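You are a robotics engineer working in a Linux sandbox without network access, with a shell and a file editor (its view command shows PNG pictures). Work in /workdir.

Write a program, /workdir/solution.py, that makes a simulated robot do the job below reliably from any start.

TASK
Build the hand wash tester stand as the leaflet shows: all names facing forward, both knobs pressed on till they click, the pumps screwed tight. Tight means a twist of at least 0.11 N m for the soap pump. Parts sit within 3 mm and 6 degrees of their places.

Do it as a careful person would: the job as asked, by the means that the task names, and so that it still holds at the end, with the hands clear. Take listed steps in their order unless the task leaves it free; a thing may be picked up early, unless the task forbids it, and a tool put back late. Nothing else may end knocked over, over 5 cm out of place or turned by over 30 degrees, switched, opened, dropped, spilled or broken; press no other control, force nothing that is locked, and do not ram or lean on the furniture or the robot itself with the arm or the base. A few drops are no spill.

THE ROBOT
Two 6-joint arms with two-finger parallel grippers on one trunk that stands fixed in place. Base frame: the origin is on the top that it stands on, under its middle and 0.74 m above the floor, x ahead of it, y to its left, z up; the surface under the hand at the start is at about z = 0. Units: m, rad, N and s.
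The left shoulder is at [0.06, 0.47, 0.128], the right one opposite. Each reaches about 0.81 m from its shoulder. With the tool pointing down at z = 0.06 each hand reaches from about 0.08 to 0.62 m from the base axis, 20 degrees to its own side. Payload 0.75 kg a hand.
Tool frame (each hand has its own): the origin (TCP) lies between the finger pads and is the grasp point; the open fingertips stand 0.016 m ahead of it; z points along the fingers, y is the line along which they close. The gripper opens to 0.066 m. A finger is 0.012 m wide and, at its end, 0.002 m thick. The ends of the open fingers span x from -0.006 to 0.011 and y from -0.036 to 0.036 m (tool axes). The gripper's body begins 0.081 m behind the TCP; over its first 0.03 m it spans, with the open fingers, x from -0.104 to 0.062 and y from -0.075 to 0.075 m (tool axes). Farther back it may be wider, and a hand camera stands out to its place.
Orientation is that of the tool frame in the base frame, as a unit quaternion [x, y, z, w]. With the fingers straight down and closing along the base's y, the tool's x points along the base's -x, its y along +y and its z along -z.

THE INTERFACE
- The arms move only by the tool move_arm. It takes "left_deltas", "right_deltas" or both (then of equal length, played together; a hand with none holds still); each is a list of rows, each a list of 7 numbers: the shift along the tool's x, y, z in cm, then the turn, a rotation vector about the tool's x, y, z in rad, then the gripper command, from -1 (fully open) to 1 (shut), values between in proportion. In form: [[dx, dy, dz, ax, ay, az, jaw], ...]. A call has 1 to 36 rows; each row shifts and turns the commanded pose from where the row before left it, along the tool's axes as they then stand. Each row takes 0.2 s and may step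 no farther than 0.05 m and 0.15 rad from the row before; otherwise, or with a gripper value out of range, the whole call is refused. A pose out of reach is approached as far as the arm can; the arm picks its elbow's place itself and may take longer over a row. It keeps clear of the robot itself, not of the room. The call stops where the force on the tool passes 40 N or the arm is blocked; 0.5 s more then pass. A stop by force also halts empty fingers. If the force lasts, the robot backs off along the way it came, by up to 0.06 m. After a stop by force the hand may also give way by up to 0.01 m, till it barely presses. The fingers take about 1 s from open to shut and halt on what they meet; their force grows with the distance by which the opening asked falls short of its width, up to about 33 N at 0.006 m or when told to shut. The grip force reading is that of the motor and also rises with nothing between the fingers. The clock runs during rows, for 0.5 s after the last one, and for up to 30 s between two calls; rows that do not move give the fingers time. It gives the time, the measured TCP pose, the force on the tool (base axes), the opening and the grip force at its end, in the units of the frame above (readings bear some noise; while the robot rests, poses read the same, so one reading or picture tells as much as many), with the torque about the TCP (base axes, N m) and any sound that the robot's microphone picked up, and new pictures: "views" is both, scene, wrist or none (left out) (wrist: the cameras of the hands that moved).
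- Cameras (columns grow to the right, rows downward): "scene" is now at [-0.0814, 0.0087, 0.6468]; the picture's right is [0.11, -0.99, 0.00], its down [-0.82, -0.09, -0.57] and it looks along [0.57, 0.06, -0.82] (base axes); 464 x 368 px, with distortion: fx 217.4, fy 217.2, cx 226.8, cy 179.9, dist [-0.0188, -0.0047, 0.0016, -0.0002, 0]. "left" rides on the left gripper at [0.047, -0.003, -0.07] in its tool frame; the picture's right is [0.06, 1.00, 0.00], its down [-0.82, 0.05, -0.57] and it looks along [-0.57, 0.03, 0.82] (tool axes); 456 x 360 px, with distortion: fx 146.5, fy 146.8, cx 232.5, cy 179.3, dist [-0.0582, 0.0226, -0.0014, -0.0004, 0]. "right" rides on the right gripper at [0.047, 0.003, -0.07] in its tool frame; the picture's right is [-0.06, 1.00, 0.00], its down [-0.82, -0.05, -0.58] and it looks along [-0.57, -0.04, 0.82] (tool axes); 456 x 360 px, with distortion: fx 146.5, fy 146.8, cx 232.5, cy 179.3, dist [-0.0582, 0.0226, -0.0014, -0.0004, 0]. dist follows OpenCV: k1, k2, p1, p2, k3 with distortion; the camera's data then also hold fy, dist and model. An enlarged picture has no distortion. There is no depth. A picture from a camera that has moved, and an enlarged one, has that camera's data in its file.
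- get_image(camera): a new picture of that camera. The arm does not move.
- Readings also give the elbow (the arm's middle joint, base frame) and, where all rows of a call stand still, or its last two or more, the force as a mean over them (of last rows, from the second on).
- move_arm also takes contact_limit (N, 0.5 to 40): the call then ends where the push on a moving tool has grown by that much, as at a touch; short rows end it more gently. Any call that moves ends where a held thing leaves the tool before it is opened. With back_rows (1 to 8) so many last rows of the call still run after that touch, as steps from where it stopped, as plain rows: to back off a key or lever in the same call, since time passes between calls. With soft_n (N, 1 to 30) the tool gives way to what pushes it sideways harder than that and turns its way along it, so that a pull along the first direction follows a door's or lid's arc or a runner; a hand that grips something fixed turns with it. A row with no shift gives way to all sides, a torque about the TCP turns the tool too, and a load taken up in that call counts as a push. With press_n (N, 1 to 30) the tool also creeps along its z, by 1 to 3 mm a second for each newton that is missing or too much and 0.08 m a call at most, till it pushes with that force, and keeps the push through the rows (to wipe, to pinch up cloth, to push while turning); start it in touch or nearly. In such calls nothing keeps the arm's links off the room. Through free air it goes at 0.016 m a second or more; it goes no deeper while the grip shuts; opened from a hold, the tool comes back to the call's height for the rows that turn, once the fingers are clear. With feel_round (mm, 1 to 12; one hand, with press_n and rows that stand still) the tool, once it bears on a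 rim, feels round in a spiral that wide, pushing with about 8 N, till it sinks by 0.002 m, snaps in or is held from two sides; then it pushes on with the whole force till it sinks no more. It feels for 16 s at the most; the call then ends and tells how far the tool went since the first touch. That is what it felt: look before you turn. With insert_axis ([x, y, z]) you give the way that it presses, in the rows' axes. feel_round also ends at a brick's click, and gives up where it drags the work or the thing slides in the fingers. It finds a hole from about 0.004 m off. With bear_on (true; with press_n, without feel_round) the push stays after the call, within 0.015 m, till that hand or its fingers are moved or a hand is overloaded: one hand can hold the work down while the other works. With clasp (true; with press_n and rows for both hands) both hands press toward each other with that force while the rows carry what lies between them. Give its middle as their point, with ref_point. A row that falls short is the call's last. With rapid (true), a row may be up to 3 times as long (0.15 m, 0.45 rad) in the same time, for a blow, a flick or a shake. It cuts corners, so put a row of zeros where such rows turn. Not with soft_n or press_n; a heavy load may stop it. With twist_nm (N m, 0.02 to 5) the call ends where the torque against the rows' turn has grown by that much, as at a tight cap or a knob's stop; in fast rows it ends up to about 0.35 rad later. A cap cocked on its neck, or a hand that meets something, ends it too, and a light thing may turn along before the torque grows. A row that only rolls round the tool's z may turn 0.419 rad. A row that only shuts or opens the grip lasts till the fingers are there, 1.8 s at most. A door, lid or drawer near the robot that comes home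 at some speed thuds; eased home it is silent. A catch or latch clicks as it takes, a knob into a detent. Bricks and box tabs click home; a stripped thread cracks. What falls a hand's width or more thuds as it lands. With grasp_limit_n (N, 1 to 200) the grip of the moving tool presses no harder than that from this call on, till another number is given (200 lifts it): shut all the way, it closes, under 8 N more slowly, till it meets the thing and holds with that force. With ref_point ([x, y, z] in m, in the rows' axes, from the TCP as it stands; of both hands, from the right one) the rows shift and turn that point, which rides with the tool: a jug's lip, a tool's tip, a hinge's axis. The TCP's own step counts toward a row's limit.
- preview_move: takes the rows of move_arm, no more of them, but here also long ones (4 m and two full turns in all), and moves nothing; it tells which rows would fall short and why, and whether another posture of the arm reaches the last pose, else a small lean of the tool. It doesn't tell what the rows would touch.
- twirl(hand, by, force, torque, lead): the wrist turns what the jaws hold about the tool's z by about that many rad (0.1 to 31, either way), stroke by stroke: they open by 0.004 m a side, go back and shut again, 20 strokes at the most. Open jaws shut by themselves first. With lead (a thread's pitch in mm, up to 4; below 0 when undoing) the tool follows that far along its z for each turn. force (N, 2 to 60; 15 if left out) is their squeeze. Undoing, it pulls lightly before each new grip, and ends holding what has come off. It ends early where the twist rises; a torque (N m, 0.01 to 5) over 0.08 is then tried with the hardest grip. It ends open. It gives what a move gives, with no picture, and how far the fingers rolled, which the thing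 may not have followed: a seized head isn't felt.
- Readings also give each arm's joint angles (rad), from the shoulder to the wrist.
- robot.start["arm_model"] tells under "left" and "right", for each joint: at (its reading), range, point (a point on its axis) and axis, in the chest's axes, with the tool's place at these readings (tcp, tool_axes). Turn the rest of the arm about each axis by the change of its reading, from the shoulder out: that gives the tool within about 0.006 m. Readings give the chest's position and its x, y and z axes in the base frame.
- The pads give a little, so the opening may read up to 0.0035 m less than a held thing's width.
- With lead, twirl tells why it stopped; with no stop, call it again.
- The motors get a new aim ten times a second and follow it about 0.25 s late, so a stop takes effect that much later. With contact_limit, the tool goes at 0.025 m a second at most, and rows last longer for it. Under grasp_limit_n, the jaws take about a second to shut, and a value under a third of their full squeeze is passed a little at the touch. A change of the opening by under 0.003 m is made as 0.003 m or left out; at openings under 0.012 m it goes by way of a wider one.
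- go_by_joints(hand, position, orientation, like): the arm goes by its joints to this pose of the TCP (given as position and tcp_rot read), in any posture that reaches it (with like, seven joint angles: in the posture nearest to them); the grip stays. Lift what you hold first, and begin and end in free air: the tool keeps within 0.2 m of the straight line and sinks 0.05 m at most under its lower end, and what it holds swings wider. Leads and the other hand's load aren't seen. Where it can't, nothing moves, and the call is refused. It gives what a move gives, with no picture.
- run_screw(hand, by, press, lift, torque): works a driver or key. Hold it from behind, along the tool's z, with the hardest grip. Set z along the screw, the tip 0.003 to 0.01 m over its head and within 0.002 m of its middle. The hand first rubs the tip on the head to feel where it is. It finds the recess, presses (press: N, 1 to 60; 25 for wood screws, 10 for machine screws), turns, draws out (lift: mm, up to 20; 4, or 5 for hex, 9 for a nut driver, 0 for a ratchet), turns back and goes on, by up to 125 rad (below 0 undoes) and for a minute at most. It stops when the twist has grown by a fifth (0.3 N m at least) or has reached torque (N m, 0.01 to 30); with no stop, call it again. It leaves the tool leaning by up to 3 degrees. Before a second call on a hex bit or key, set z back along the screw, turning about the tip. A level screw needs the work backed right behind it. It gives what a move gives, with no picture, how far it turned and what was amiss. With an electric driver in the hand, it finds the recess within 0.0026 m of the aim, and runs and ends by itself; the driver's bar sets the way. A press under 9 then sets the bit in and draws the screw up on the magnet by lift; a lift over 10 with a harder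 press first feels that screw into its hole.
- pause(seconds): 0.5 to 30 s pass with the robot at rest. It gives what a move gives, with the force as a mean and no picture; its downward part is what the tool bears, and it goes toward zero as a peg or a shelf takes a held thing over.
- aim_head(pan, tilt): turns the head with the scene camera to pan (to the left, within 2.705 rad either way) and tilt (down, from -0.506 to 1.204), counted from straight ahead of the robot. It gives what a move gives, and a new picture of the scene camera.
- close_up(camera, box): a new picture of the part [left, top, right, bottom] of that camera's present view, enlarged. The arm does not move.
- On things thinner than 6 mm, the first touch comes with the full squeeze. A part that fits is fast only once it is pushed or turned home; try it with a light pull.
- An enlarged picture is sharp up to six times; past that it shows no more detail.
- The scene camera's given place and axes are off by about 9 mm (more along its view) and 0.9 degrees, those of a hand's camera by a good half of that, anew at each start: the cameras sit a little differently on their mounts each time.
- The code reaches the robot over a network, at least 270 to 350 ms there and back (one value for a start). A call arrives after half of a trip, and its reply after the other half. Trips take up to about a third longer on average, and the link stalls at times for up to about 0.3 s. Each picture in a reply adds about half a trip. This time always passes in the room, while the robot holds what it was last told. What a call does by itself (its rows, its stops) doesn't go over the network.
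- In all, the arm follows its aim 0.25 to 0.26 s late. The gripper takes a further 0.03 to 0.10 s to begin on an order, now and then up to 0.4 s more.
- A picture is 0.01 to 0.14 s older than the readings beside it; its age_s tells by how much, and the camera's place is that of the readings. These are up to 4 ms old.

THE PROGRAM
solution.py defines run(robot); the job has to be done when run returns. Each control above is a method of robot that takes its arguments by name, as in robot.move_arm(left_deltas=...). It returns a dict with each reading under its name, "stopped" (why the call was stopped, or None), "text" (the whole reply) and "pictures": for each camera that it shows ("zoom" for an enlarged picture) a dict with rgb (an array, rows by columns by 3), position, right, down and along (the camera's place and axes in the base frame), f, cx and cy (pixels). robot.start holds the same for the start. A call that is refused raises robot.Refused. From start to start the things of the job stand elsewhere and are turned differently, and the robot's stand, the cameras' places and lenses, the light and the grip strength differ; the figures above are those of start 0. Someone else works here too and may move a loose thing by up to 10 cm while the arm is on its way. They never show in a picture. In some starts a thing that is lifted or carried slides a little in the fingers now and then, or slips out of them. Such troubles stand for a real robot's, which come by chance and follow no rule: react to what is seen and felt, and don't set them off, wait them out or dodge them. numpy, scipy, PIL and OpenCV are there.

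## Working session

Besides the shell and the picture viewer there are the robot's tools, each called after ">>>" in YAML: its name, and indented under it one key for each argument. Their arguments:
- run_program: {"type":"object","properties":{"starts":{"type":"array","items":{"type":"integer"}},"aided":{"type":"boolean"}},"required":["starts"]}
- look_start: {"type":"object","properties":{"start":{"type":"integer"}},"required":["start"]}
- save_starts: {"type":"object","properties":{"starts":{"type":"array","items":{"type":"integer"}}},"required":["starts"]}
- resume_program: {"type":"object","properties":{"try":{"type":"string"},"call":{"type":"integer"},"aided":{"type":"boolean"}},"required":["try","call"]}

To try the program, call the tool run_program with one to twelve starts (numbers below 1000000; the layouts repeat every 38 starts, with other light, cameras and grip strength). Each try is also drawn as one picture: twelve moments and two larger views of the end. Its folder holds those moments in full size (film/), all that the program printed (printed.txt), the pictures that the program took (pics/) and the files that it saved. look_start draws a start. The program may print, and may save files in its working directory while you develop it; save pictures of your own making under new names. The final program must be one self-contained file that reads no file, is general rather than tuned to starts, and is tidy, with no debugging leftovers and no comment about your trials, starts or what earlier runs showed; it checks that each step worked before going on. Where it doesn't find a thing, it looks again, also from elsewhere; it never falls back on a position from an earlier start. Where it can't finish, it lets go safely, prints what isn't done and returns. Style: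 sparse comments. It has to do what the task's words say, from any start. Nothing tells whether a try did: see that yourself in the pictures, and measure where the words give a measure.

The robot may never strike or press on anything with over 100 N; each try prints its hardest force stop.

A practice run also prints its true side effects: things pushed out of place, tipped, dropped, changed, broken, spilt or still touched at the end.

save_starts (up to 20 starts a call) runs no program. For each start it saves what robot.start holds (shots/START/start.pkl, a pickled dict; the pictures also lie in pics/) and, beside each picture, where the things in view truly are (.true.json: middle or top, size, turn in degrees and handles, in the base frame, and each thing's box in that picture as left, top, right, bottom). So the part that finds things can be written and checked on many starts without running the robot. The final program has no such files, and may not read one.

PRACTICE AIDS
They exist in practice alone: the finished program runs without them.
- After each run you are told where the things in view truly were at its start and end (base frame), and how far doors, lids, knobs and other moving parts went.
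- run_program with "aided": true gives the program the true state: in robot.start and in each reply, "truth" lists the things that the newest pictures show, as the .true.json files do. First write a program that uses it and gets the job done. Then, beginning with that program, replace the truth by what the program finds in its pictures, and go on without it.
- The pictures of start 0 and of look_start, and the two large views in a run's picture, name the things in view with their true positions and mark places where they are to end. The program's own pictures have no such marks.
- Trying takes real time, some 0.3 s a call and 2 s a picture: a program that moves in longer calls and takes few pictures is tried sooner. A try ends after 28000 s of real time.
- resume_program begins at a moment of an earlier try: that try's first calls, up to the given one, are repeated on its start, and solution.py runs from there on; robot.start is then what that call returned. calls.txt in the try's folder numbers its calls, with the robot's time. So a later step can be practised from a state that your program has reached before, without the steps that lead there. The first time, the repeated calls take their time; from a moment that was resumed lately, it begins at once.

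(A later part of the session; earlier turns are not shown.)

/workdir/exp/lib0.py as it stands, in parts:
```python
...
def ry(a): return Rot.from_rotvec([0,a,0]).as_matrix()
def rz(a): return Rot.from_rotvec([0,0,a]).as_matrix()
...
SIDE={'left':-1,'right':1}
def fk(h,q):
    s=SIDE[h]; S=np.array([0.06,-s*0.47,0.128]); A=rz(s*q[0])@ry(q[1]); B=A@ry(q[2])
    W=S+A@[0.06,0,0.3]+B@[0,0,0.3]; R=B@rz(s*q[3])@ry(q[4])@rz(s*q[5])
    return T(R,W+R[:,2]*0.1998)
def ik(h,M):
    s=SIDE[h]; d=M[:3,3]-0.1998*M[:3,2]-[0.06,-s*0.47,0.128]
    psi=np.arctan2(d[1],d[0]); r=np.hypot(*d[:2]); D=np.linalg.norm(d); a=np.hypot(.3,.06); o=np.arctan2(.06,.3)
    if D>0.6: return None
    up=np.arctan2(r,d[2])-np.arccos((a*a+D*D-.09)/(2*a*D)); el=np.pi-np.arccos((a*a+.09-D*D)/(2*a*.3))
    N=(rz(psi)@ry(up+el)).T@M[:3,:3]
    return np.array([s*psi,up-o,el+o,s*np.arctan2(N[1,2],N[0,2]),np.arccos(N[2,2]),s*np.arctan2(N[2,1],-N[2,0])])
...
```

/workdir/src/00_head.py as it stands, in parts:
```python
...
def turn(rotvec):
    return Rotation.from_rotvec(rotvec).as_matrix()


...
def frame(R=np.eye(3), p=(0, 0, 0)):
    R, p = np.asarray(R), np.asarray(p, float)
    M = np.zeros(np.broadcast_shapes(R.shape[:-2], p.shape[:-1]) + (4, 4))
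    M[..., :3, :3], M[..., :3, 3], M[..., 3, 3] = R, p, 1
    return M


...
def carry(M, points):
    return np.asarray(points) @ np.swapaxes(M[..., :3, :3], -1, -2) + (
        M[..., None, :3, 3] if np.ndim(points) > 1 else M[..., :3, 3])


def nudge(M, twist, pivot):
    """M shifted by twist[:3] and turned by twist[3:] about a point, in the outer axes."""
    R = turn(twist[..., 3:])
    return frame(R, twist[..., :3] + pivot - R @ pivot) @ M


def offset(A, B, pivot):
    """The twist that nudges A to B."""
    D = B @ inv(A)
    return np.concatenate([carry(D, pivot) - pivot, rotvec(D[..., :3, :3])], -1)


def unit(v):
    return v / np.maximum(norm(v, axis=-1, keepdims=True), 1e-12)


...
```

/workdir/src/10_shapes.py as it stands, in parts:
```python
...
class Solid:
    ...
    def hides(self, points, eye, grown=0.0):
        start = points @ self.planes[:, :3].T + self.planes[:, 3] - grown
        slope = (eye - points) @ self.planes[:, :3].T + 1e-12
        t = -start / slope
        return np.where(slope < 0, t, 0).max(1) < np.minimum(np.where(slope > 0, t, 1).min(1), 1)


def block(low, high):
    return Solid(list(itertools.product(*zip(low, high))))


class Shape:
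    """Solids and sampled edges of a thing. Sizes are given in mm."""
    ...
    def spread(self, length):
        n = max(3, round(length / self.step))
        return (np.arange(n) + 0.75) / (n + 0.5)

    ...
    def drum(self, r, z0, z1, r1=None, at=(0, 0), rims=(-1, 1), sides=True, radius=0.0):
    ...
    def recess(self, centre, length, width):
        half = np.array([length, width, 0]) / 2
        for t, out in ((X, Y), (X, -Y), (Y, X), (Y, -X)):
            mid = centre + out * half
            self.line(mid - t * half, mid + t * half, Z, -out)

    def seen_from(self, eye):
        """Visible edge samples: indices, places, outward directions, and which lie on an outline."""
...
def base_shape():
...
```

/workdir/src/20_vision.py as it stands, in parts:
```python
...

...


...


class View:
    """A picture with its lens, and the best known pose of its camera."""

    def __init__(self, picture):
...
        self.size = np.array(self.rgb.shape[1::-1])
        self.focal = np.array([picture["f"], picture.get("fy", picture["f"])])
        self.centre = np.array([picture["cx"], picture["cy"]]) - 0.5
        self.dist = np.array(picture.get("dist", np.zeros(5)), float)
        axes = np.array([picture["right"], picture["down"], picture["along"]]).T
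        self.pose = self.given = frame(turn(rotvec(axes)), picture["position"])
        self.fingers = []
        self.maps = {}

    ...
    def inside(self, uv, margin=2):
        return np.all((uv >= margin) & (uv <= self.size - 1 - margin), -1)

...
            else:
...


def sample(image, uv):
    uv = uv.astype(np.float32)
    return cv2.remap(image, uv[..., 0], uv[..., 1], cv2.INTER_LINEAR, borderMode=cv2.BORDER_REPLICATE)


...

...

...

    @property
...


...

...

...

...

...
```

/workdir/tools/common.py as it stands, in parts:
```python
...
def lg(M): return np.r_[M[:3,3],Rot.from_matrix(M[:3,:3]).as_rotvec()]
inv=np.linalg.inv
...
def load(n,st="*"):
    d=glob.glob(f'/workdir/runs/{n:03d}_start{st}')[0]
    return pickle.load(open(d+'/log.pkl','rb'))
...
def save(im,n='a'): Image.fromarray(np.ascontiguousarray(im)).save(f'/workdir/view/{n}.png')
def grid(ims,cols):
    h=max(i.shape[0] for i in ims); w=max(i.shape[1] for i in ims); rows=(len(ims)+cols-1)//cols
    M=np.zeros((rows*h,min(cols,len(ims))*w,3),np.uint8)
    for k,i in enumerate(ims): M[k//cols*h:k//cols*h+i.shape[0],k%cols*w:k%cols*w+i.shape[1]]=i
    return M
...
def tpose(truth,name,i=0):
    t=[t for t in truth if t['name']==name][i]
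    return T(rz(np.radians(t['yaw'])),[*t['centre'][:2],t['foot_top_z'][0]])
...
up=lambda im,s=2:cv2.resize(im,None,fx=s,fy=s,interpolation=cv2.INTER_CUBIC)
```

```bash
cd /workdir
python3 - <<'EOF'
p='src/20_vision.py'; s=open(p).read()
s=s.replace('''        self.rgb = picture["rgb"].astype(np.float32)
''','''        self.rgb = balanced(picture["rgb"])
''').replace('''class View:''','''HUES = {"wood": (31, 10), "yellow": (50, 8), "green": (141, 30), "purple": (263, 22), "pink": (340, 17)}


def balanced(rgb):
    """The picture scaled so that the grey table top comes out near 1 in each channel."""
    image = rgb.astype(np.float32)
    smooth = cv2.blur(image, (5, 5))[::3, ::3].reshape(-1, 3) + 1
    level = smooth.mean(1)
    cast = smooth / level[:, None]
    grey = (level > 45) & (np.abs(cast[:, 1] - 1.02) < 0.05) & (np.abs(cast[:, 2] - cast[:, 0] - 0.15) < 0.45)
    if grey.sum() < 50:
        return image / 110
    return image / (np.median(cast[grey], 0) * np.median(level[grey])).astype(np.float32)


class View:''').replace('''

def sample(''','''
    def tone(self, name):
        """How much each pixel looks like the named material, from 0 to about 1."""
        if name not in self.maps:
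            smooth = cv2.GaussianBlur(self.rgb, (0, 0), 0.9)
            hue, saturation, value = cv2.split(cv2.cvtColor(smooth + 0.02, cv2.COLOR_RGB2HSV))
            if name in HUES:
                middle, width = HUES[name]
                tone = np.exp(-(((hue - middle + 180) % 360 - 180) / width) ** 4)
                tone *= np.clip(saturation / 0.2 - 0.6, 0, 1) * np.clip(value / 0.12 - 0.8, 0, 1)
                if name == "wood":
                    bright = np.percentile(value[tone > 0.5], 80) if (tone > 0.5).any() else 1
                    tone *= np.minimum(value / bright, 1.2)
            elif name == "black":
                tone = np.clip((0.7 - value) / 0.45, 0, 1.3)
            else:
                tone = smooth.min(2) * np.clip(2 - saturation / 0.2, 0, 1)
            self.maps[name] = tone.astype(np.float32)
        return self.maps[name]


def sample(''')
s+='''class Guess:
    """A pose that may be off by about `spread` (three shifts, three turns) along `axes`."""

    def __init__(self, pose, spread=(0,) * 6, pivot=None, axes=np.eye(3)):
        self.start = pose
        self.pivot = pose[:3, 3] if pivot is None else pivot
        self.spread = np.kron(np.eye(2), axes) * np.multiply(spread, [MM] * 3 + [DEG] * 3)
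        self.u = np.zeros(6)
        self.covariance = self.spread @ self.spread.T

    def at(self, u):
        return nudge(self.start, u @ self.spread.T, self.pivot)

    @property
    def pose(self):
        return self.at(self.u)


class Sight:
    """One shape as one view shows it. `screens` are (solid, pose) pairs that may hide it."""

    def __init__(self, view, shape, tone, thing, camera=None, screens=()):
        self.view, self.shape, self.tone, self.thing = view, shape, view.tone(tone), thing
        self.camera = camera or Guess(view.pose)
        self.screens = list(screens)
        self.share = self.count = self.cover = 0

    def pixels(self, points, thing=None, camera=None):
        thing = self.thing.pose if thing is None else thing
        camera = self.camera.pose if camera is None else camera
        return self.view.pixels(carry(inv(camera) @ thing, points))

    def varied(self, points, guess, u):
        pose = guess.at(u)
        return self.pixels(points, pose if guess is self.thing else None, pose if guess is self.camera else None)

    def choose(self):
        """Picks the edge samples that should be visible."""
        thing, camera = self.thing.pose, self.camera.pose
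        index, points, out, outline = self.shape.seen_from(carry(inv(thing), camera[:3, 3]))
        keep = self.view.inside(self.pixels(points)) & (carry(inv(camera) @ thing, points)[:, 2] > 0.01)
        for solid, pose in self.screens + [(solid, camera @ pose) for solid, pose in self.view.fingers]:
            to_solid = inv(pose)
            keep &= ~solid.hides(carry(to_solid @ thing, points), carry(to_solid, camera[:3, 3]), MM)
        self.cover = keep.sum() / max(len(keep), 1)
        self.index, self.points, self.outline = index[keep], points[keep], outline[keep]
        self.uv = self.pixels(self.points)
        self.tangent = unit(self.pixels(self.points + 0.2 * MM * self.shape.along[self.index]) - self.uv)
        self.normal = self.tangent[:, ::-1] * [1, -1]
        outward = np.sum((self.pixels(self.points + MM * out[keep]) - self.uv) * self.normal, 1)
        self.normal[outward < 0] *= -1
        self.scale = np.abs(outward) + 1e-6
        return len(self.index) >= 6

    def contrast(self, uv, blur):
        """How well the outline, placed at uv, parts the shape's material from the rest."""
        tone = cv2.GaussianBlur(self.tone, (0, 0), blur)
        uv, step = uv[:, self.outline], self.normal[self.outline] * (blur + 1)
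        rise = (sample(tone, uv - step) - sample(tone, uv + step)) * self.view.inside(uv)
        return np.tanh(rise / 0.3).sum(1) / max(self.outline.sum(), 1)

    def seek(self, guess, grain, draws=1200):
        """Coarse search over one guess; `grain` is the size of the shape's features in mm."""
        rng = np.random.default_rng(0)
        best, width, score = guess.u[None], 1.3, [0]
        for blur in (1, 0.7, 0.5, 0.3):
            if not self.choose() or not self.outline.any():
                return 0
            tries = best[rng.integers(len(best), size=draws)] + rng.normal(0, width, (draws, 6))
            tries[:len(best)] = best
            score = self.contrast(self.varied(self.points, guess, tries), max(0.8, blur * grain * np.median(self.scale)))
            best = tries[np.argsort(0.002 * np.sum(tries ** 2, 1) - score)[:8]]
            guess.u, width, draws = best[0], width * (0.25 if blur == 1 else 0.5), 400
        return max(score)

    def match(self, reach):
        """Finds the picture's edge within `reach` mm of each sample."""
        if not self.choose():
            self.found, self.weight = self.uv, np.zeros(len(self.uv))
            return
        span = np.clip(reach * self.scale, 2.5, 30)
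        steps = np.arange(-int(span.max()) - 4, int(span.max()) + 5)
        line = self.uv[:, None] + steps[:, None] * self.normal[:, None]
        side = (self.tangent * np.clip(self.scale * self.shape.step / 5, 0.5, 2)[:, None])[:, None]
        colour = sum(sample(self.view.rgb, line + k * side) for k in range(-2, 3)) / 5
        tone = sum(sample(self.tone, line + k * side) for k in (-1.5, 0, 1.5)) / 3
        strength = norm(ndimage.gaussian_filter1d(colour, 1.0, axis=1, order=1), axis=2)
        before, here, after = strength[:, 2:-4], strength[:, 3:-3], strength[:, 4:-2]
        inner, outer = tone[:, :-6], tone[:, 6:]
        fitting = np.where(self.outline[:, None], np.clip((inner - outer) / 0.3, 0, 1), np.clip(inner + outer, 0, 1))
        quality = np.minimum(here / 0.04, 1 + here) * fitting * ((here >= before) & (here > after))
        away = steps[3:-3] / span[:, None]
        rows, best = np.arange(len(line)), np.argmax(quality * np.maximum(1 - 0.6 * away ** 2, 0), 1)
        a, b, c = before[rows, best], here[rows, best], after[rows, best]
        fine = np.clip(0.5 * (a - c) / np.minimum(a - 2 * b + c, -1e-9), -0.5, 0.5)
        self.found = self.uv + (steps[3:-3][best] + fine)[:, None] * self.normal
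        self.weight = np.clip(quality[rows, best] * 1.5 - 0.1, 0, 1) * np.where(self.outline, 1, 0.3)

    def misses(self, uv):
        return np.sum((uv - self.found) * self.normal, -1)


def fit(sights, reaches=(3, 2, 1.2, 0.8)):
    """Moves all guesses till the shapes' edges lie on those in the pictures."""
    guesses = list({id(g): g for s in sights for g in (s.thing, s.camera) if g.spread.any()}.values())
    size = 6 * len(guesses)
    for reach in reaches:
        for sight in sights:
            sight.match(reach)
        for strictness in (1, 0.6, 0.4):
            hessian, slope = np.eye(size), np.concatenate([g.u for g in guesses])
            for sight in sights:
                miss = sight.misses(sight.pixels(sight.points))
                jacobian = np.zeros((size, len(miss)))
                for i, g in enumerate(guesses):
                    if g is sight.thing or g is sight.camera:
                        moved = sight.varied(sight.points, g, g.u + 1e-3 * np.eye(6))
                        jacobian[6 * i:6 * i + 6] = (sight.misses(moved) - miss) / 1e-3
                tolerance = np.maximum(strictness * reach * sight.scale, 0.6)
                weight = sight.weight / (1 + (miss / tolerance) ** 2) ** 2 / (1 + (0.5 * sight.scale) ** 2)
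                hessian += (jacobian * weight) @ jacobian.T
                slope += jacobian @ (weight * miss)
            for g, step in zip(guesses, np.linalg.solve(hessian, slope).reshape(-1, 6)):
                g.u = g.u - step
    covariance = inv(hessian)
    for i, g in enumerate(guesses):
        g.covariance = g.spread @ covariance[6 * i:6 * i + 6, 6 * i:6 * i + 6] @ g.spread.T
    for sight in sights:
        miss = np.abs(sight.misses(sight.pixels(sight.points)))
        sight.good = (miss < np.maximum(1.0, 0.6 * sight.scale)) & (sight.weight > 0.1)
        sight.count = np.sum(sight.good & sight.outline)
        sight.share = sight.count / max(sight.outline.sum(), 1)


'''
open(p,'w').write(s)
EOF
cat > tools/dev.py <<'EOF'
# loads src/*.py into this namespace, plus drawing helpers
import glob, pickle, sys, time
for _f in sorted(glob.glob('/workdir/src/*.py')): exec(compile(open(_f).read(),_f,'exec'))
sys.path.insert(0,'/workdir/tools')
from common import load, save, grid, tpose, gam, up, lg
np.set_printoptions(precision=2,suppress=True,linewidth=200)
U6=np.array([MM]*3+[DEG]*3)
def views(L,tag):
    out=[]
    for n,k,r in L:
        if k.get('tag')==tag:
            v=View(list(r['pictures'].values())[0]); v.k=k; v.truth=r.get('truth'); out.append(v)
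    return out
def draw(sights,s=2,crop=False):
    im=up((np.clip(sights[0].view.rgb/2,0,1)**0.7*255).astype(np.uint8),s)
    for si in sights:
        if not hasattr(si,'points') or not len(si.points): continue
        uv=si.pixels(si.points); good=getattr(si,'good',np.ones(len(uv),bool))
        if len(good)!=len(uv): good=np.ones(len(uv),bool)
        for p,g in zip(uv,good): cv2.circle(im,tuple(int(x) for x in np.clip(((p+.5)*s-.5)*16,-1e5,1e5)),16,(0,255,0) if g else (255,0,0),-1,cv2.LINE_AA,4)
    return im
EOF
cat > exp/cal1.py <<'EOF'
import sys; sys.path.insert(0,'/workdir/tools')
from dev import *
shape=base_shape(); out={}; ims=[]; res={}
for st in (1,4,7):
    L=load(5,st); B=tpose(L[0][2]['truth'],'tester base')
    for v in views(L,'cal'):
        t=time.time()
        g=Guess(v.pose,[10,10,10,3,3,3]); s=Sight(v,shape,'wood',Guess(B),g)
        sc=s.seek(g,6); fit([s],(5,3,2,1.2,0.8))
        if st==4: print(st,v.k['camera'],'%.2f %.2f %d %.2fs'%(sc,s.share,s.count,time.time()-t),offset(v.pose,g.pose,v.pose[:3,3])/U6,np.sqrt(np.diag(g.covariance))/U6)
        h=v.k['camera']
        out.setdefault((st,h),[]).append(dict(given=v.pose,true=g.pose,cov=g.covariance,share=s.share,count=s.count,last=v.k['last'],cmd=v.k['cmd'][h]))
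        if st==4: ims.append(draw([s],1.3))
pickle.dump(out,open('/workdir/exp/cal1.pkl','wb'))
save(grid(ims[:6],3))
EOF
python3 exp/cal1.py | head -30
```

```text
4 left 0.94 0.98 244 0.08s [-3.51 -0.19 -2.92 -1.88  1.35 -1.  ] [5.51 2.15 0.77 0.39 1.06 0.11]
4 left 0.95 1.00 252 0.09s [-4.1  -3.56 -4.66 -2.26  0.44 -0.6 ] [2.4  1.09 0.79 0.22 0.58 0.09]
4 left 0.93 0.93 139 0.06s [-2.26 -5.83 -4.14 -2.03  1.38 -0.45] [5.62 2.83 0.81 0.59 1.23 0.13]
4 left 0.92 0.97 224 0.08s [-0.95 -2.87 -6.3  -1.95  0.76 -0.8 ] [3.24 1.41 0.53 0.31 0.77 0.09]
4 left 0.94 0.95 168 0.06s [-4.55 -2.92 -2.75 -2.13  1.36 -0.44] [4.53 2.44 1.02 0.54 1.04 0.16]
4 left 0.94 1.00 230 0.08s [-3.02 -3.31 -5.78 -2.04  0.24 -0.85] [3.14 1.3  0.56 0.25 0.7  0.08]
4 left 0.94 1.00 228 0.08s [-3.36 -3.49 -5.62 -2.12  0.43 -0.87] [3.74 1.39 0.44 0.26 0.79 0.08]
4 left 0.85 0.85 229 0.10s [-4.82 -1.27 -4.63 -0.9   2.19 -1.15] [1.68 2.4  1.54 0.31 0.39 0.27]
4 left 0.92 0.95 259 0.09s [ 2.9  -1.92 -1.46 -2.02  2.   -1.61] [4.17 2.51 1.41 0.41 0.74 0.14]
4 left 0.92 0.94 173 0.08s [ 0.35 -3.99 -5.2  -1.65  0.96 -0.62] [3.23 1.65 1.01 0.39 0.79 0.11]
4 left 0.93 0.99 148 0.06s [-7.38 -2.71 -2.69 -2.13  0.52 -0.58] [4.79 2.15 0.72 0.5  1.14 0.16]
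4 left 0.93 1.00 240 0.09s [-2.42 -0.11 -4.86 -1.57  0.35 -0.66] [4.95 1.96 1.47 0.34 0.9  0.12]
4 left 0.94 1.00 177 0.06s [-4.12 -1.35 -1.67 -2.45  1.4  -0.85] [6.15 4.09 1.28 0.76 1.18 0.18]
4 left 0.88 0.93 238 0.08s [-1.67 -2.32 -6.8  -1.99  0.6  -0.6 ] [3.66 1.31 0.55 0.29 0.85 0.1 ]
4 left 0.94 0.97 230 0.09s [-4.81  0.34 -3.12 -1.82  1.05 -0.68] [2.45 1.08 0.56 0.22 0.59 0.08]
4 left 0.95 0.98 204 0.08s [-5.75 -3.64 -4.01 -2.18  0.37 -0.93] [4.83 1.59 0.61 0.3  1.02 0.11]
4 left 0.93 0.99 159 0.08s [-0.26 -4.01 -2.36 -1.56  0.27  0.28] [2.88 1.29 1.55 0.36 0.73 0.11]
4 left 0.92 1.00 286 0.10s [-5.58 -0.76 -2.83 -1.39  0.83 -0.92] [3.31 2.04 1.   0.34 0.58 0.09]
4 left 0.92 1.00 250 0.10s [-4.59 -1.79 -6.54 -1.16 -0.2  -0.04] [1.87 1.04 1.43 0.26 0.5  0.16]
4 left 0.95 1.00 227 0.08s [-4.41 -4.26 -4.93 -2.11  0.42 -0.89] [4.05 1.62 0.5  0.29 0.81 0.08]
4 left 0.94 1.00 235 0.09s [-7.71 -3.17 -0.77 -2.24 -1.89  0.38] [2.39 1.22 1.01 0.27 0.56 0.12]
4 left 0.88 1.00 224 0.10s [-2.47 -3.7  -8.42 -0.97  0.79 -1.28] [2.34 3.06 1.81 0.47 0.48 0.23]
4 right 0.93 1.00 174 0.06s [ 1.84  5.59  5.02  2.19  0.51 -2.36] [5.86 3.68 1.04 0.61 1.04 0.17]
4 right 0.94 0.93 210 0.08s [ 2.83 -4.12  2.47  2.43  1.66 -2.38] [3.85 1.59 0.56 0.29 0.79 0.1 ]
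4 right 0.92 1.00 236 0.08s [ 2.86 -3.01  2.93  2.46  1.12 -2.68] [3.08 1.11 0.58 0.22 0.68 0.07]
4 right 0.94 0.98 165 0.06s [-2.44  7.08  4.47  2.46  0.03 -2.47] [5.28 2.18 0.51 0.44 1.16 0.12]
4 right 0.95 0.98 210 0.08s [ 3.69 -1.84  3.73  2.27  1.2  -2.77] [3.34 1.25 0.63 0.26 0.77 0.09]
4 right 0.93 1.00 209 0.07s [ 1.8   4.76  5.8   2.42  0.67 -2.36] [4.35 3.59 0.99 0.59 0.75 0.16]
4 right 0.94 1.00 289 0.10s [-0.95 -2.75  4.36  2.85  2.74 -2.56] [4.   1.95 1.71 0.36 0.75 0.14]
4 right 0.93 1.00 264 0.08s [ 3.14 -4.5   2.73  2.56  1.86 -2.28] [4.99 2.33 0.95 0.37 0.86 0.1 ]
```

View /workdir/view/a.png

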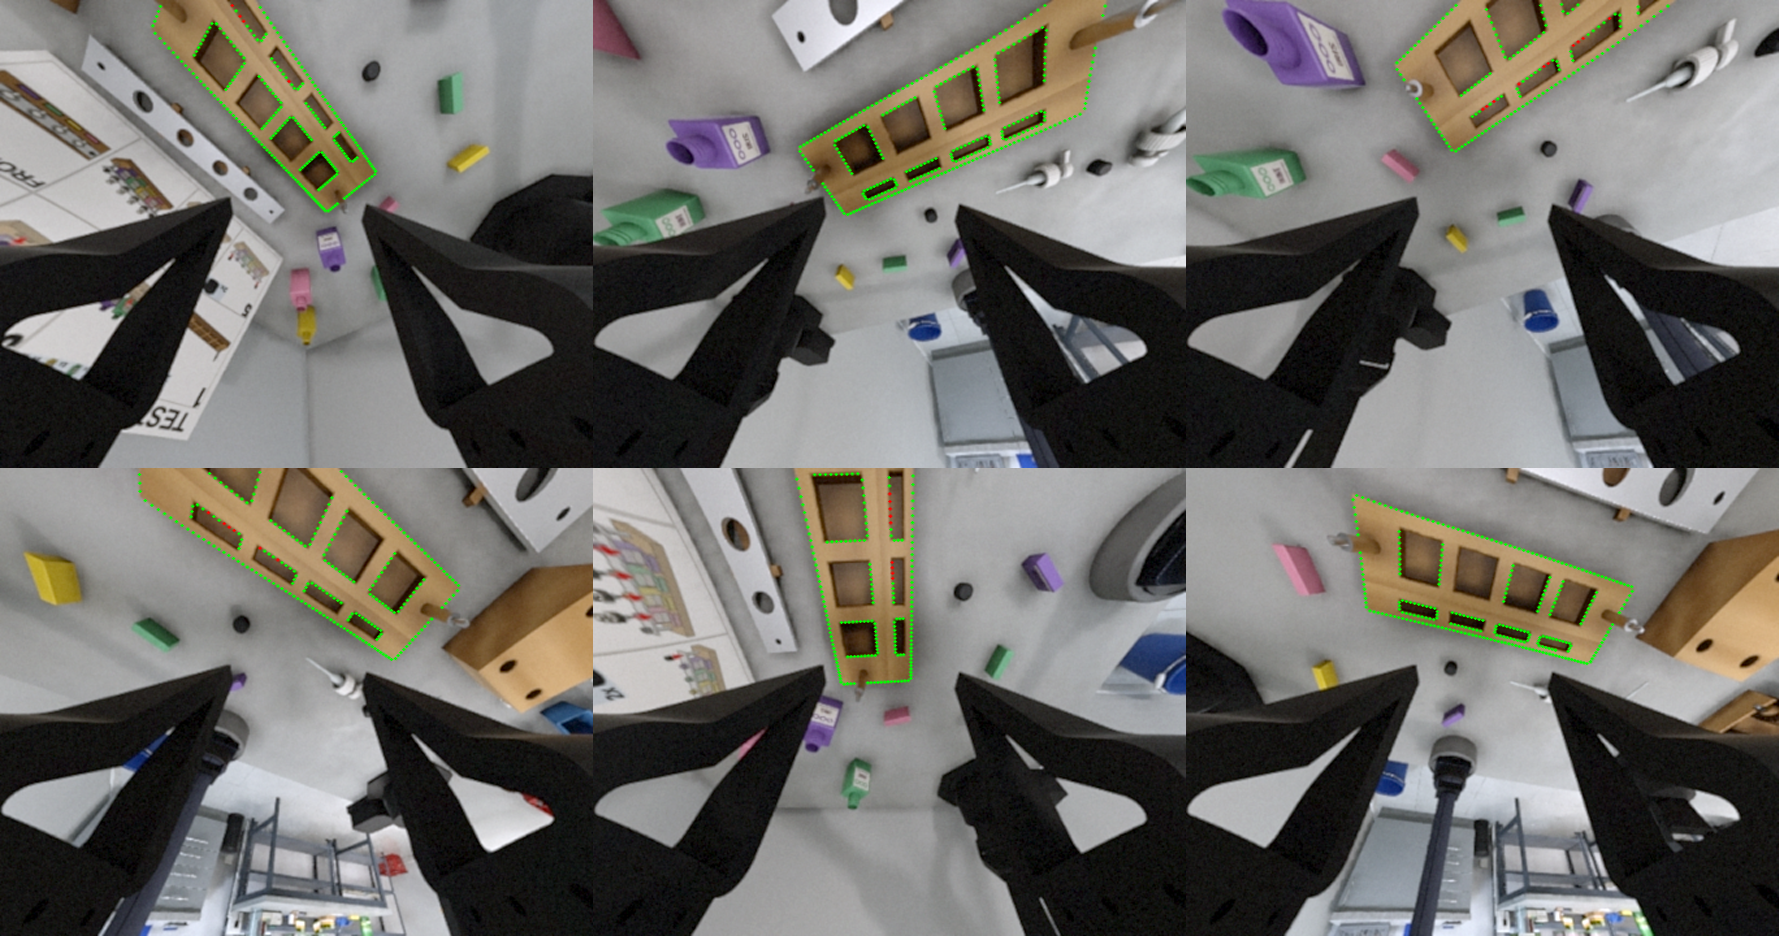

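```bash
cd /workdir; cat >> tools/dev.py <<'EOF'
def geometry_step(sights,make,p,lens=True):
    """one Gauss-Newton step on shape parameters (dict), poses marginalised"""
    keys=list(p); shapes=[make({**p,k:p[k]+0.02}) for k in keys]; s0=make(p)
    n=len(keys)+4; H=np.eye(n)*1e-2; b=np.zeros(n); rms=[]
    if not lens: H[-4:-1,-4:-1]*=1e9
    for s in sights:
        uv=s.pixels(s.points); m=s.misses(uv); J=[]
        eye=carry(inv(s.thing.pose),s.camera.pose[:3,3])
        if not len(m): continue
        d=unit(s.points-s0.points[s.index])
        for sh in shapes:
            P=s.points+sh.points[s.index]-s0.points[s.index]+d*(sh.radius-s0.radius)[s.index,None]
            J.append((s.misses(s.pixels(P))-m)/0.02)
        z=s.view.focal[0]/146.5
        J+= [s.normal[:,0]*z,s.normal[:,1]*z,np.sum((uv-s.view.centre)*s.normal,1)*0.01,s.outline*1.0]
        J=np.array(J); K=np.vstack([(s.misses(s.varied(s.points,g,g.u+1e-3*np.eye(6)))-m)/1e-3 for g in (s.thing,s.camera)])
        w=s.weight/(1+(m/np.maximum(0.7,0.3*s.scale))**2)**2*4
        A=(K*w)@K.T+np.eye(12)*0.2; C=(J*w)@K.T
        H+=(J*w)@J.T-C@inv(A)@C.T; b+=J@(w*m)-C@inv(A)@(K@(w*m)); rms.append(np.sqrt(np.sum(w*m*m)/w.sum()))
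    d=-np.linalg.solve(H,b); sd=np.sqrt(np.diag(inv(H)))
    print('rms %.3f'%np.mean(rms),' '.join('%s=%.2f(%.2f)'%(k,p[k]+d[i],sd[i]) for i,k in enumerate(keys)),'cx,cy,f%,bloom',d[-4:],sd[-4:])
    return {k:p[k]+d[i] for i,k in enumerate(keys)}
EOF
cat > exp/cal2.py <<'EOF'
import sys; sys.path.insert(0,'/workdir/tools')
from dev import *
def make(p):
    shape = Shape(5).box((-152, -50, 0), (152, 50, p['top']))
    shape.solids[0]=block(np.array([-152,-50,0])*MM,np.array([152,50,p['top']-2])*MM)
    for x in np.array([-1.5,-.5,.5,1.5])*p['pitch']:
        shape.recess(np.array([x, p['row'], p['top']-p['d']]), p['pw'], p['ph'])
        shape.recess(np.array([x, p['slot'], p['top']-p['d2']]), p['sw'], p['sh'])
    for x in POST_X:
        shape.drum(6, BASE_TOP, BAR_Z, at=(x, ROW_Y), rims=(), sides=False)
    return shape
p=dict(top=24,pitch=60,row=16,slot=-36,d=.6,d2=.6,pw=43.6,ph=43.6,sw=45.6,sh=13.6)
S=[]
for st in (1,4,7):
    L=load(5,st); B=tpose(L[0][2]['truth'],'tester base')
    for v in views(L,'cal'):
        g=Guess(v.pose,[20,20,20,4,4,4]); s=Sight(v,make(p),'wood',Guess(B),g); s.st=st
        g0=Guess(v.pose,[10,10,10,3,3,3]); s.camera=g0; s.seek(g0,6); s.camera=Guess(g0.pose,[200,200,200,40,40,40]); fit([s],(5,3,2,1.2,0.8))
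        if s.share>0.7: S.append(s)
print(len(S))
for it in range(3):
    p=geometry_step(S,make,p); sh=make(p)
    for s in S: s.shape=sh; fit([s],(2,1.2,.8))
out={}
for s in S:
    v=s.view; h=v.k['camera']
    out.setdefault((s.st,h),[]).append(dict(given=v.pose,true=s.camera.pose,cov=s.camera.covariance,last=v.k['last'],cmd=v.k['cmd'][h]))
for k in out:
    print(k,end=' '); geometry_step([s for s in S if (s.st,s.view.k['camera'])==k],lambda q:make({**p,**q}),dict(top=p['top']))
pickle.dump(out,open('/workdir/exp/cal1.pkl','wb'))
EOF
python3 exp/cal2.py
```

```text
132
rms 0.206 top=27.07(0.20) pitch=59.96(0.02) row=15.76(0.03) slot=-35.34(0.03) d=0.59(0.08) d2=0.36(0.10) pw=43.67(0.04) ph=43.58(0.05) sw=45.58(0.06) sh=13.65(0.06) cx,cy,f%,bloom [ 0.01 -0.49 -0.53 -0.06] [0.06 0.18 0.14 0.01]
rms 0.160 top=28.04(0.15) pitch=59.93(0.02) row=15.69(0.03) slot=-35.19(0.02) d=0.53(0.08) d2=0.26(0.09) pw=43.70(0.04) ph=43.59(0.05) sw=45.60(0.06) sh=13.66(0.05) cx,cy,f%,bloom [ 0.05 -0.38 -0.51 -0.05] [0.06 0.18 0.14 0.01]
rms 0.154 top=28.37(0.15) pitch=59.92(0.02) row=15.66(0.03) slot=-35.14(0.02) d=0.48(0.08) d2=0.19(0.09) pw=43.71(0.04) ph=43.58(0.05) sw=45.60(0.06) sh=13.66(0.05) cx,cy,f%,bloom [ 0.06 -0.34 -0.49 -0.05] [0.06 0.18 0.14 0.01]
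(1, 'left') rms 0.151 top=28.80(0.32) cx,cy,f%,bloom [ 0.1  -0.17 -0.23 -0.07] [0.15 0.59 0.47 0.01]
(1, 'right') rms 0.165 top=28.07(0.38) cx,cy,f%,bloom [-0.05  0.05 -0.39 -0.1 ] [0.14 0.38 0.32 0.02]
(4, 'left') rms 0.144 top=28.07(0.29) cx,cy,f%,bloom [ 0.14 -1.33 -0.96 -0.01] [0.15 0.46 0.36 0.01]
(4, 'right') rms 0.147 top=28.77(0.78) cx,cy,f%,bloom [ 0.09 -0.13 -0.5  -0.09] [0.14 0.41 0.33 0.01]
(7, 'left') rms 0.144 top=27.96(0.42) cx,cy,f%,bloom [-0.01 -1.52 -1.37 -0.03] [0.16 0.53 0.45 0.01]
(7, 'right') rms 0.169 top=28.58(0.29) cx,cy,f%,bloom [-0.12 -0.01 -0.31  0.  ] [0.15 0.3  0.22 0.01]
```

```bash
cd /workdir; cat > exp/cal3.py <<'EOF'
import sys; sys.path.insert(0,'/workdir/tools'); sys.path.insert(0,'/workdir/exp')
from dev import *
import lib0
D=pickle.load(open('/workdir/exp/cal1.pkl','rb'))
def chain(h,q):
    s=lib0.SIDE[h]; S=np.array([0.06,-s*0.47,0.128]); A0=lib0.rz(s*q[0]); A=A0@lib0.ry(q[1]); B=A@lib0.ry(q[2]); E=S+A@[.06,0,.3]; W=E+B@[0,0,.3]
    C=B@lib0.rz(s*q[3]); R=C@lib0.ry(q[4])@lib0.rz(s*q[5])
    ax=[s*Z,A0[:,1],A0[:,1],s*B[:,2],C[:,1],s*R[:,2]]; pt=[S,S,E,W,W,W]
    ms=[(1,.8,S+A@[.02,0,.2]),(2,.32,E+B@[0,0,.1]),(3,.41,E+B@[0,0,.25]),(4,.11,W+R[:,2]*.05),(5,.55,W+R@[-.01,0,.11])]
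    tau=[sum(np.cross(c-pt[j],-9.81*m*Z)@ax[j] for k,m,c in ms if k>=j) for j in range(6)]
    return np.array(tau)
def run(name,use,verbose=False):
  tot=[]
  for (st,h),obs in D.items():
    for o in obs:
        o['M']=frame(Rotation.from_quat(o['last'][h+'_tcp_rot']).as_matrix(),o['last'][h+'_position']); o['q']=lib0.ik(h,o['M']); o['tau']=chain(h,o['q']); o['lag']=lib0.ik(h,o['cmd'])-o['q']
        o['W']=np.linalg.cholesky(inv(o['cov']*0.09+np.diag((np.array([.2]*3+[.04]*3)*U6)**2))).T
    mount=inv(obs[0]['M'])@obs[0]['given']
    sig=np.concatenate([np.array([3,3,3,.4,.4,.4])*U6,np.array([3,3,3,1,1,1])*U6*use[0]+np.array([.4,.4,0,0,0,.3])*U6,np.ones(6)*2*DEG*use[1],np.array([0,.3,.5,2,2,2])*DEG*use[2],np.ones(6)*.3*DEG*use[3],np.ones(6)*0.5*use[4],np.ones(3)*2*DEG*use[5],np.ones(3)*2*DEG*use[6]])
    def pred(x,o):
        x=x*sig
        M=lib0.fk(h,o['q']+x[12:18]+x[18:24]*o['tau']+x[24:30]*np.tanh(o['tau']/0.1)+x[30:36]*o['lag'])
        M=nudge(M,np.r_[0,0,0,x[36:39]],M[:3,3])@frame(turn(x[39:42]))
        return nudge(M@nudge(mount,x[:6],mount[:3,3]),x[6:12],np.array([.32,0,0]))
    def res(x): return np.concatenate([o['W']@offset(o['true'],pred(x,o),o['true'][:3,3]) for o in obs]+[x])
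    r=least_squares(res,np.zeros(42),loss='soft_l1',f_scale=2)
    E=np.array([offset(o['true'],pred(r.x,o),np.array([.32,0.02,0.028]))/U6 for o in obs])
    tot.append(np.r_[r.cost,np.sqrt((E**2).mean(0))])
    if verbose:
        x=r.x*sig; print(st,h,'%.0f'%r.cost,'mount',x[:6]/U6,'base',x[6:12]/U6,'\n    dq',x[12:18]/DEG,'comp',x[18:24]/DEG,'back',x[24:30]/DEG,'lag',x[30:36],x[36:]/DEG)
  print(name,np.mean(tot,0))
run('dq',[0,1,0,0,0,0,0])
run('dq+base',[1,1,0,0,0,0,0])
run('dq+comp',[0,1,1,0,0,0,0],True)
run('dq+comp+back',[0,1,1,1,0,0,0])
run('dq+comp+lag',[0,1,1,0,1,0,0])
run('dq+comp+base',[1,1,1,0,0,0,0])
run('all',[1,1,1,1,1,1,1],True)
EOF
python3 exp/cal3.py
```

```text
dq [176.74   0.27   0.27   0.72   0.23   1.1    0.07]
dq+base [153.42   0.23   0.24   0.71   0.23   1.04   0.07]
1 left 120 mount [-1.64  1.5   0.34  0.28 -0.36  0.06] base [-0.3   0.44  0.    0.    0.    0.33] 
    dq [ 0.38 -0.47 -0.04  0.18 -1.47 -2.31] comp [ 0.    0.03  0.11  0.67  0.19 -0.24] back [0. 0. 0. 0. 0. 0.] lag [0. 0. 0. 0. 0. 0.] [0. 0. 0. 0. 0. 0.]
1 right 177 mount [-11.75   4.     0.52  -0.38  -0.23   0.02] base [ 0.04  0.29 -0.    0.    0.   -0.79] 
    dq [ 2.08  0.3  -1.52 -4.12 -1.57  2.1 ] comp [-0.    0.02  0.26  0.27  0.02 -1.23] back [0. 0. 0. 0. 0. 0.] lag [0. 0. 0. 0. 0. 0.] [0. 0. 0. 0. 0. 0.]
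4 left 131 mount [ 1.61  2.06  1.9  -0.35  0.16  0.03] base [-0.72  2.04  0.    0.    0.    0.87] 
    dq [-0.12 -0.54 -0.25  1.66 -1.17 -1.45] comp [-0.    0.05  0.11  0.54  0.11  0.83] back [0. 0. 0. 0. 0. 0.] lag [0. 0. 0. 0. 0. 0.] [0. 0. 0. 0. 0. 0.]
4 right 238 mount [ 3.71  3.46 -1.45  0.1  -0.34  0.05] base [-0.47 -1.56  0.   -0.    0.   -0.04] 
    dq [-0.07 -1.02  0.15  1.79 -1.26  2.69] comp [-0.    0.05 -0.05  0.41  0.4   3.74] back [0. 0. 0. 0. 0. 0.] lag [0. 0. 0. 0. 0. 0.] [0. 0. 0. 0. 0. 0.]
7 left 70 mount [ 0.99 -2.52 -1.61  0.05  0.19 -0.11] base [ 0.22 -0.3   0.   -0.    0.   -0.29] 
    dq [-0.69 -0.05 -1.05  0.53  1.37  8.53] comp [ 0.   -0.    0.27 -0.14 -0.49  0.08] back [0. 0. 0. 0. 0. 0.] lag [0. 0. 0. 0. 0. 0.] [0. 0. 0. 0. 0. 0.]
7 right 287 mount [ 9.44 -3.37 -4.29 -0.73  0.08  0.04] base [ 0.34  0.89 -0.   -0.    0.   -0.07] 
    dq [ 0.39  0.39 -0.32 -0.79 -0.35 -0.4 ] comp [ 0.    0.    0.09 -0.4  -0.63  0.02] back [0. 0. 0. 0. 0. 0.] lag [0. 0. 0. 0. 0. 0.] [0. 0. 0. 0. 0. 0.]
dq+comp [170.68   0.27   0.26   0.73   0.23   1.09   0.07]
dq+comp+back [169.64   0.25   0.26   0.73   0.23   1.09   0.07]
dq+comp+lag [166.39   0.25   0.25   0.71   0.23   1.09   0.07]
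dq+comp+base [150.86   0.23   0.24   0.7    0.23   1.03   0.07]
1 left 104 mount [-1.74  1.23  2.32 -0.01 -0.02  0.03] base [-1.81  2.37 -0.91  0.38  0.46  0.41] 
    dq [ 0.4  -0.58 -0.05  0.16 -1.57 -1.23] comp [-0.    0.01  0.09  1.03  0.74 -0.26] back [ 0.   -0.01 -0.   -0.05 -0.03 -0.06] lag [-0.    0.02  0.03 -0.07  0.03  0.05] [-0.02 -0.11  0.05  0.33 -0.4   1.23]
1 right 157 mount [-11.91   4.28   1.01  -0.09  -0.11  -0.01] base [-1.76 -0.8  -3.73 -0.65  0.48 -0.75] 
    dq [ 2.03 -0.15 -0.07 -4.21 -1.54  1.08] comp [-0.    0.01 -0.15  0.26  1.06 -0.71] back [-0.   -0.   -0.    0.08 -0.06 -0.16] lag [ 0.08 -0.03  0.04  0.23 -0.01 -0.02] [ 0.36 -0.17  0.06 -0.29 -0.15  1.08]
4 left 109 mount [ 2.07  2.44  2.39 -0.06  0.08 -0.01] base [-2.61  3.65  0.72  0.05  0.1   0.84] 
    dq [-0.23 -0.04 -1.    1.72 -1.3  -0.74] comp [0.   0.02 0.24 0.4  0.24 0.67] back [-0.   -0.   -0.02 -0.04 -0.06  0.15] lag [0.03 0.02 0.06 0.11 0.12 0.02] [ 0.17 -0.03 -0.08 -0.29  0.08  0.74]
4 right 165 mount [ 3.29  3.17 -2.17 -0.06  0.02  0.01] base [-1.82 -2.81  0.06  0.03  0.89 -0.3 ] 
    dq [ 0.15 -0.48  0.67  1.4  -1.28  1.27] comp [ 0.    0.   -0.29  0.26  1.57  0.51] back [-0.   -0.01  0.01  0.03 -0.11  0.12] lag [ 0.06 -0.02  0.02  0.13  0.1   0.04] [ 0.18  0.05 -0.07  0.07 -0.36  1.27]
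7 left 56 mount [ 1.25 -2.37  0.18  0.05  0.03 -0.09] base [ 0.13  0.48 -0.63  0.27  0.38 -0.23] 
    dq [-0.59 -0.31 -0.46  0.45  1.39  4.3 ] comp [ 0.   -0.    0.12  0.53 -0.14 -0.22] back [ 0.   -0.01 -0.01 -0.03  0.02 -0.05] lag [ 0.02  0.    0.04  0.18  0.11 -0.03] [-0.15 -0.08 -0.01  0.04  0.11 -4.3 ]
7 right 271 mount [ 9.52 -2.39 -2.62  0.02  0.07  0.03] base [ 0.12  0.17 -0.6  -0.41 -0.05  0.19] 
    dq [ 0.39  0.01  0.25 -0.83 -0.51 -0.15] comp [ 0.    0.   -0.01 -0.12 -0.33 -0.11] back [ 0.    0.    0.01  0.01  0.01 -0.02] lag [0.04 0.01 0.04 0.12 0.05 0.06] [ 0.12  0.07 -0.16 -0.72 -0.01 -0.15]
all [143.61   0.2    0.22   0.67   0.23   1.03   0.07]
```

```bash
cd /workdir
cat > exp/cal4.py <<'EOF'
import sys; sys.path.insert(0,'/workdir/tools'); sys.path.insert(0,'/workdir/exp')
from dev import *
import lib0
exec(open('/workdir/exp/cal3.py').read().split('def run')[0].split("'rb'))\n")[1])
exec('def make'+open('/workdir/exp/cal2.py').read().split('def make')[1].split('p=dict')[0])
p=dict(top=28,pitch=60,row=15.8,slot=-35.1,d=.5,d2=.5,pw=43.6,ph=43.6,sw=45.6,sh=13.6); sh=make(p)
keys=list(p); dP=np.array([(make({**p,k:p[k]+.01}).points-sh.points)/.01 for k in keys])
mounts={}
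for st in (1,4,7):
    L=load(5,st); B=tpose(L[0][2]['truth'],'tester base'); S=[]
    for v in views(L,'cal'):
        g0=Guess(v.pose,[10,10,10,3,3,4]); s=Sight(v,sh,'wood',Guess(B),g0); s.seek(g0,6); s.camera=Guess(g0.pose,[20,20,20,4,4,4]); fit([s],(5,3,2,1.2,0.8))
        h=s.h=v.k['camera']; r=v.k['last']
        s.M=frame(Rotation.from_quat(r[h+'_tcp_rot']).as_matrix(),r[h+'_position']); s.mount=inv(s.M)@v.given
        if s.share>0.75: S.append(s)
    mount={h:frame(Rotation.from_matrix([s.mount[:3,:3] for s in S if s.h==h]).mean().as_matrix(),np.mean([s.mount[:3,3] for s in S if s.h==h],0)) for h in lib0.SIDE}
    r=L[0][2]
    mount={h:inv(frame(Rotation.from_quat(r[h+'_tcp_rot']).as_matrix(),r[h+'_position']))@View(r['pictures'][h]).given for h in lib0.SIDE}
    print(len(S),'mount given',[lg(m)/U6 for m in mount.values()],np.std([lg(s.mount)/U6 for s in S if s.h=='left'],0))
    for s in S: s.q=lib0.ik(s.h,s.view.given@inv(mount[s.h])); s.tau=chain(s.h,s.q)
    for name,use in (('plain',(0,0,0,0)),('lens',(1,0,0,0)),('comp',(0,1,0,0)),('tilt',(0,0,1,0)),('all',(1,1,1,1))):
        one=np.concatenate([np.array([5,5,5,.4,.4,.4])*U6,np.ones(6)*3*DEG,np.array([2,2,.02])*use[0],np.array([0,.3,.5,2,2,2])*DEG*use[1]])
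        sig=np.concatenate([one,one,np.array([10,10,3*use[2],use[2],use[2],2])*U6,np.ones(10)*use[3]])
        def res(x):
            y=x*sig; out=[]; Bp=nudge(B,y[42:48],B[:3,3]); dp=np.tensordot(y[48:],dP,1)
            for s in S:
                a=y[:21] if s.h=='left' else y[21:42]
                C=lib0.fk(s.h,s.q+a[6:12]+a[15:21]*s.tau)@nudge(mount[s.h],a[:6],mount[s.h][:3,3])
                uv=s.pixels(s.points+dp[s.index],Bp,C); uv=uv+(uv-s.view.centre)*a[14]+a[12:14]
                out.append((s.misses(uv)*np.sqrt(s.weight))[s.good]/0.3)
            return np.concatenate(out+[x])
        r=least_squares(res,np.zeros(58),max_nfev=8); r=least_squares(res,r.x,loss='soft_l1',max_nfev=8); y=r.x*sig
        print(st,name,'cost %.0f rms %.3f'%(r.cost,np.std(r.fun)*.3),'base',y[42:48]/U6, y[48:] if use[3] else '')
        if name in('plain','all'):
            for a,h in ((y[:21],'left'),(y[21:42],'right')):
                print('    mount',a[:6]/U6,'dq',a[6:12]/DEG,'lens',a[12:15]*[1,1,100],'comp',a[15:]/DEG)
                mounts[st,h]=(mount[h],a)
pickle.dump(mounts,open('/workdir/exp/mounts.pkl','wb'))
EOF
time python3 exp/cal4.py
```

```text
44 mount given [array([ 47.82,  -3.46, -70.09, -28.05, -26.33,  83.6 ]), array([ 49.33,   2.7 , -68.06, -26.91, -28.43,  90.16])] [0.6  0.49 0.19 0.04 0.06 0.04]
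1 plain cost 3243 rms 0.294 base [ 4.31 -1.2   0.    0.    0.    0.19] 
    mount [-0.41  2.82  0.3   0.53 -0.38  0.02] dq [-0.1  -0.25  0.37  0.22 -1.85 -2.29] lens [-0. -0.  0.] comp [-0. -0.  0.  0. -0. -0.]
    mount [-11.98   2.91   1.52  -0.52  -0.14   0.02] dq [ 1.66  0.2  -0.29 -4.19 -2.01  2.21] lens [-0. -0. -0.] comp [-0. -0.  0. -0.  0. -0.]
1 lens cost 3221 rms 0.292 base [ 4.23 -1.3   0.    0.    0.    0.18] 
1 comp cost 3062 rms 0.286 base [ 5.18 -1.89  0.    0.    0.    0.14] 
1 tilt cost 3106 rms 0.285 base [ 4.7  -1.4  -1.14 -0.05 -0.47  0.18] 
1 all cost 2531 rms 0.263 base [ 5.47 -1.76 -1.97 -0.05 -0.14  0.13] [ 0.4   0.06 -0.09 -0.14  0.49  0.16  0.51  0.45  0.42  0.35]
    mount [-0.14  2.65  0.04  0.45 -0.46  0.02] dq [-0.19  0.43 -0.03  0.25 -1.86 -2.41] lens [ 0.17  0.15 -0.03] comp [ 0.   -0.05  0.05 -0.18 -0.06 -1.78]
    mount [-12.15   3.58   3.99  -0.42  -0.11   0.02] dq [ 1.56  0.63 -0.81 -4.21 -1.89  2.19] lens [ 0.07 -0.6  -0.51] comp [ 0.   -0.04  0.1   0.31  0.22  0.69]
44 mount given [array([ 46.66,  -2.56, -69.6 , -28.04, -26.42,  83.54]), array([ 47.5 ,   3.13, -69.1 , -26.8 , -28.52,  90.25])] [0.75 0.65 0.22 0.08 0.06 0.05]
4 plain cost 2625 rms 0.259 base [ 7.08 -0.15  0.    0.    0.   -0.39] 
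    mount [ 0.93  1.65  1.08 -0.2   0.23  0.02] dq [-0.77  0.11 -0.23  1.7  -1.13 -1.6 ] lens [-0.  0. -0.] comp [-0.  0.  0.  0. -0. -0.]
    mount [ 4.33  3.1  -1.71 -0.01 -0.4   0.02] dq [-0.61 -0.44 -0.29  1.56 -1.35  2.57] lens [ 0. -0. -0.] comp [ 0.  0.  0. -0.  0.  0.]
4 lens cost 2604 rms 0.257 base [ 6.92 -0.22  0.    0.    0.   -0.41] 
4 comp cost 2560 rms 0.255 base [ 6.84 -0.58  0.    0.    0.   -0.42] 
4 tilt cost 2467 rms 0.251 base [ 7.36 -0.65  1.35 -0.22 -0.42 -0.4 ] 
4 all cost 2234 rms 0.241 base [ 6.9  -1.07  2.22 -0.28 -0.3  -0.45] [-0.19 -0.02 -0.09 -0.07  0.09 -0.3   0.23  0.26  0.19  0.31]
    mount [ 0.84  1.62  2.29 -0.21  0.28  0.02] dq [-0.69 -0.1   0.18  1.7  -1.2  -1.57] lens [ 0.03 -0.37 -0.3 ] comp [-0.   -0.02 -0.1  -0.01  0.07  1.04]
    mount [ 3.98  2.9  -2.86 -0.03 -0.36  0.02] dq [-0.61 -0.52 -0.45  1.56 -1.21  2.62] lens [-0.03 -0.26 -0.4 ] comp [ 0.    0.01  0.04 -0.22 -0.28  3.84]
44 mount given [array([ 47.92,  -2.31, -69.78, -28.13, -26.48,  83.68]), array([ 47.38,   3.04, -69.5 , -26.98, -28.67,  90.25])] [0.65 0.72 0.15 0.07 0.09 0.04]
7 plain cost 2653 rms 0.242 base [-2.16  0.51  0.    0.    0.    0.3 ] 
    mount [ 1.08 -1.51 -1.9   0.09  0.12 -0.04] dq [-0.54 -0.26  0.2   0.54  1.13  8.76] lens [-0.  0. -0.] comp [ 0. -0. -0. -0.  0. -0.]
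    mount [ 9.36 -3.15 -2.02 -0.69  0.07  0.01] dq [ 0.64  0.2  -0.02 -0.79 -0.38 -0.44] lens [ 0.  0. -0.] comp [-0.  0.  0. -0.  0. -0.]
7 lens cost 2614 rms 0.240 base [-2.23  0.43  0.    0.    0.    0.3 ] 
7 comp cost 2549 rms 0.237 base [-1.92  0.36  0.    0.    0.    0.25] 
7 tilt cost 2598 rms 0.238 base [-2.19  0.82 -1.09  0.14  0.07  0.29] 
7 all cost 2397 rms 0.229 base [-2.09  0.71 -2.41  0.03  0.16  0.26] [ 0.13 -0.05 -0.13 -0.06  0.08 -0.21  0.15  0.12  0.03  0.1 ]
    mount [ 0.74 -1.69  2.09  0.09  0.11 -0.04] dq [-0.55 -0.15 -0.62  0.51  1.32  8.7 ] lens [-0.09 -0.29 -0.43] comp [-0.   -0.01  0.19  0.65  0.37  2.64]
    mount [ 9.11 -2.99 -1.64 -0.64  0.07  0.01] dq [ 0.59  0.59  0.14 -0.71 -0.46 -0.4 ] lens [-0.05 -0.09 -0.38] comp [-0.   -0.02 -0.06 -0.12 -0.11  2.  ]
real	1m10.242s
user	1m35.433s
sys	0m0.782s
```

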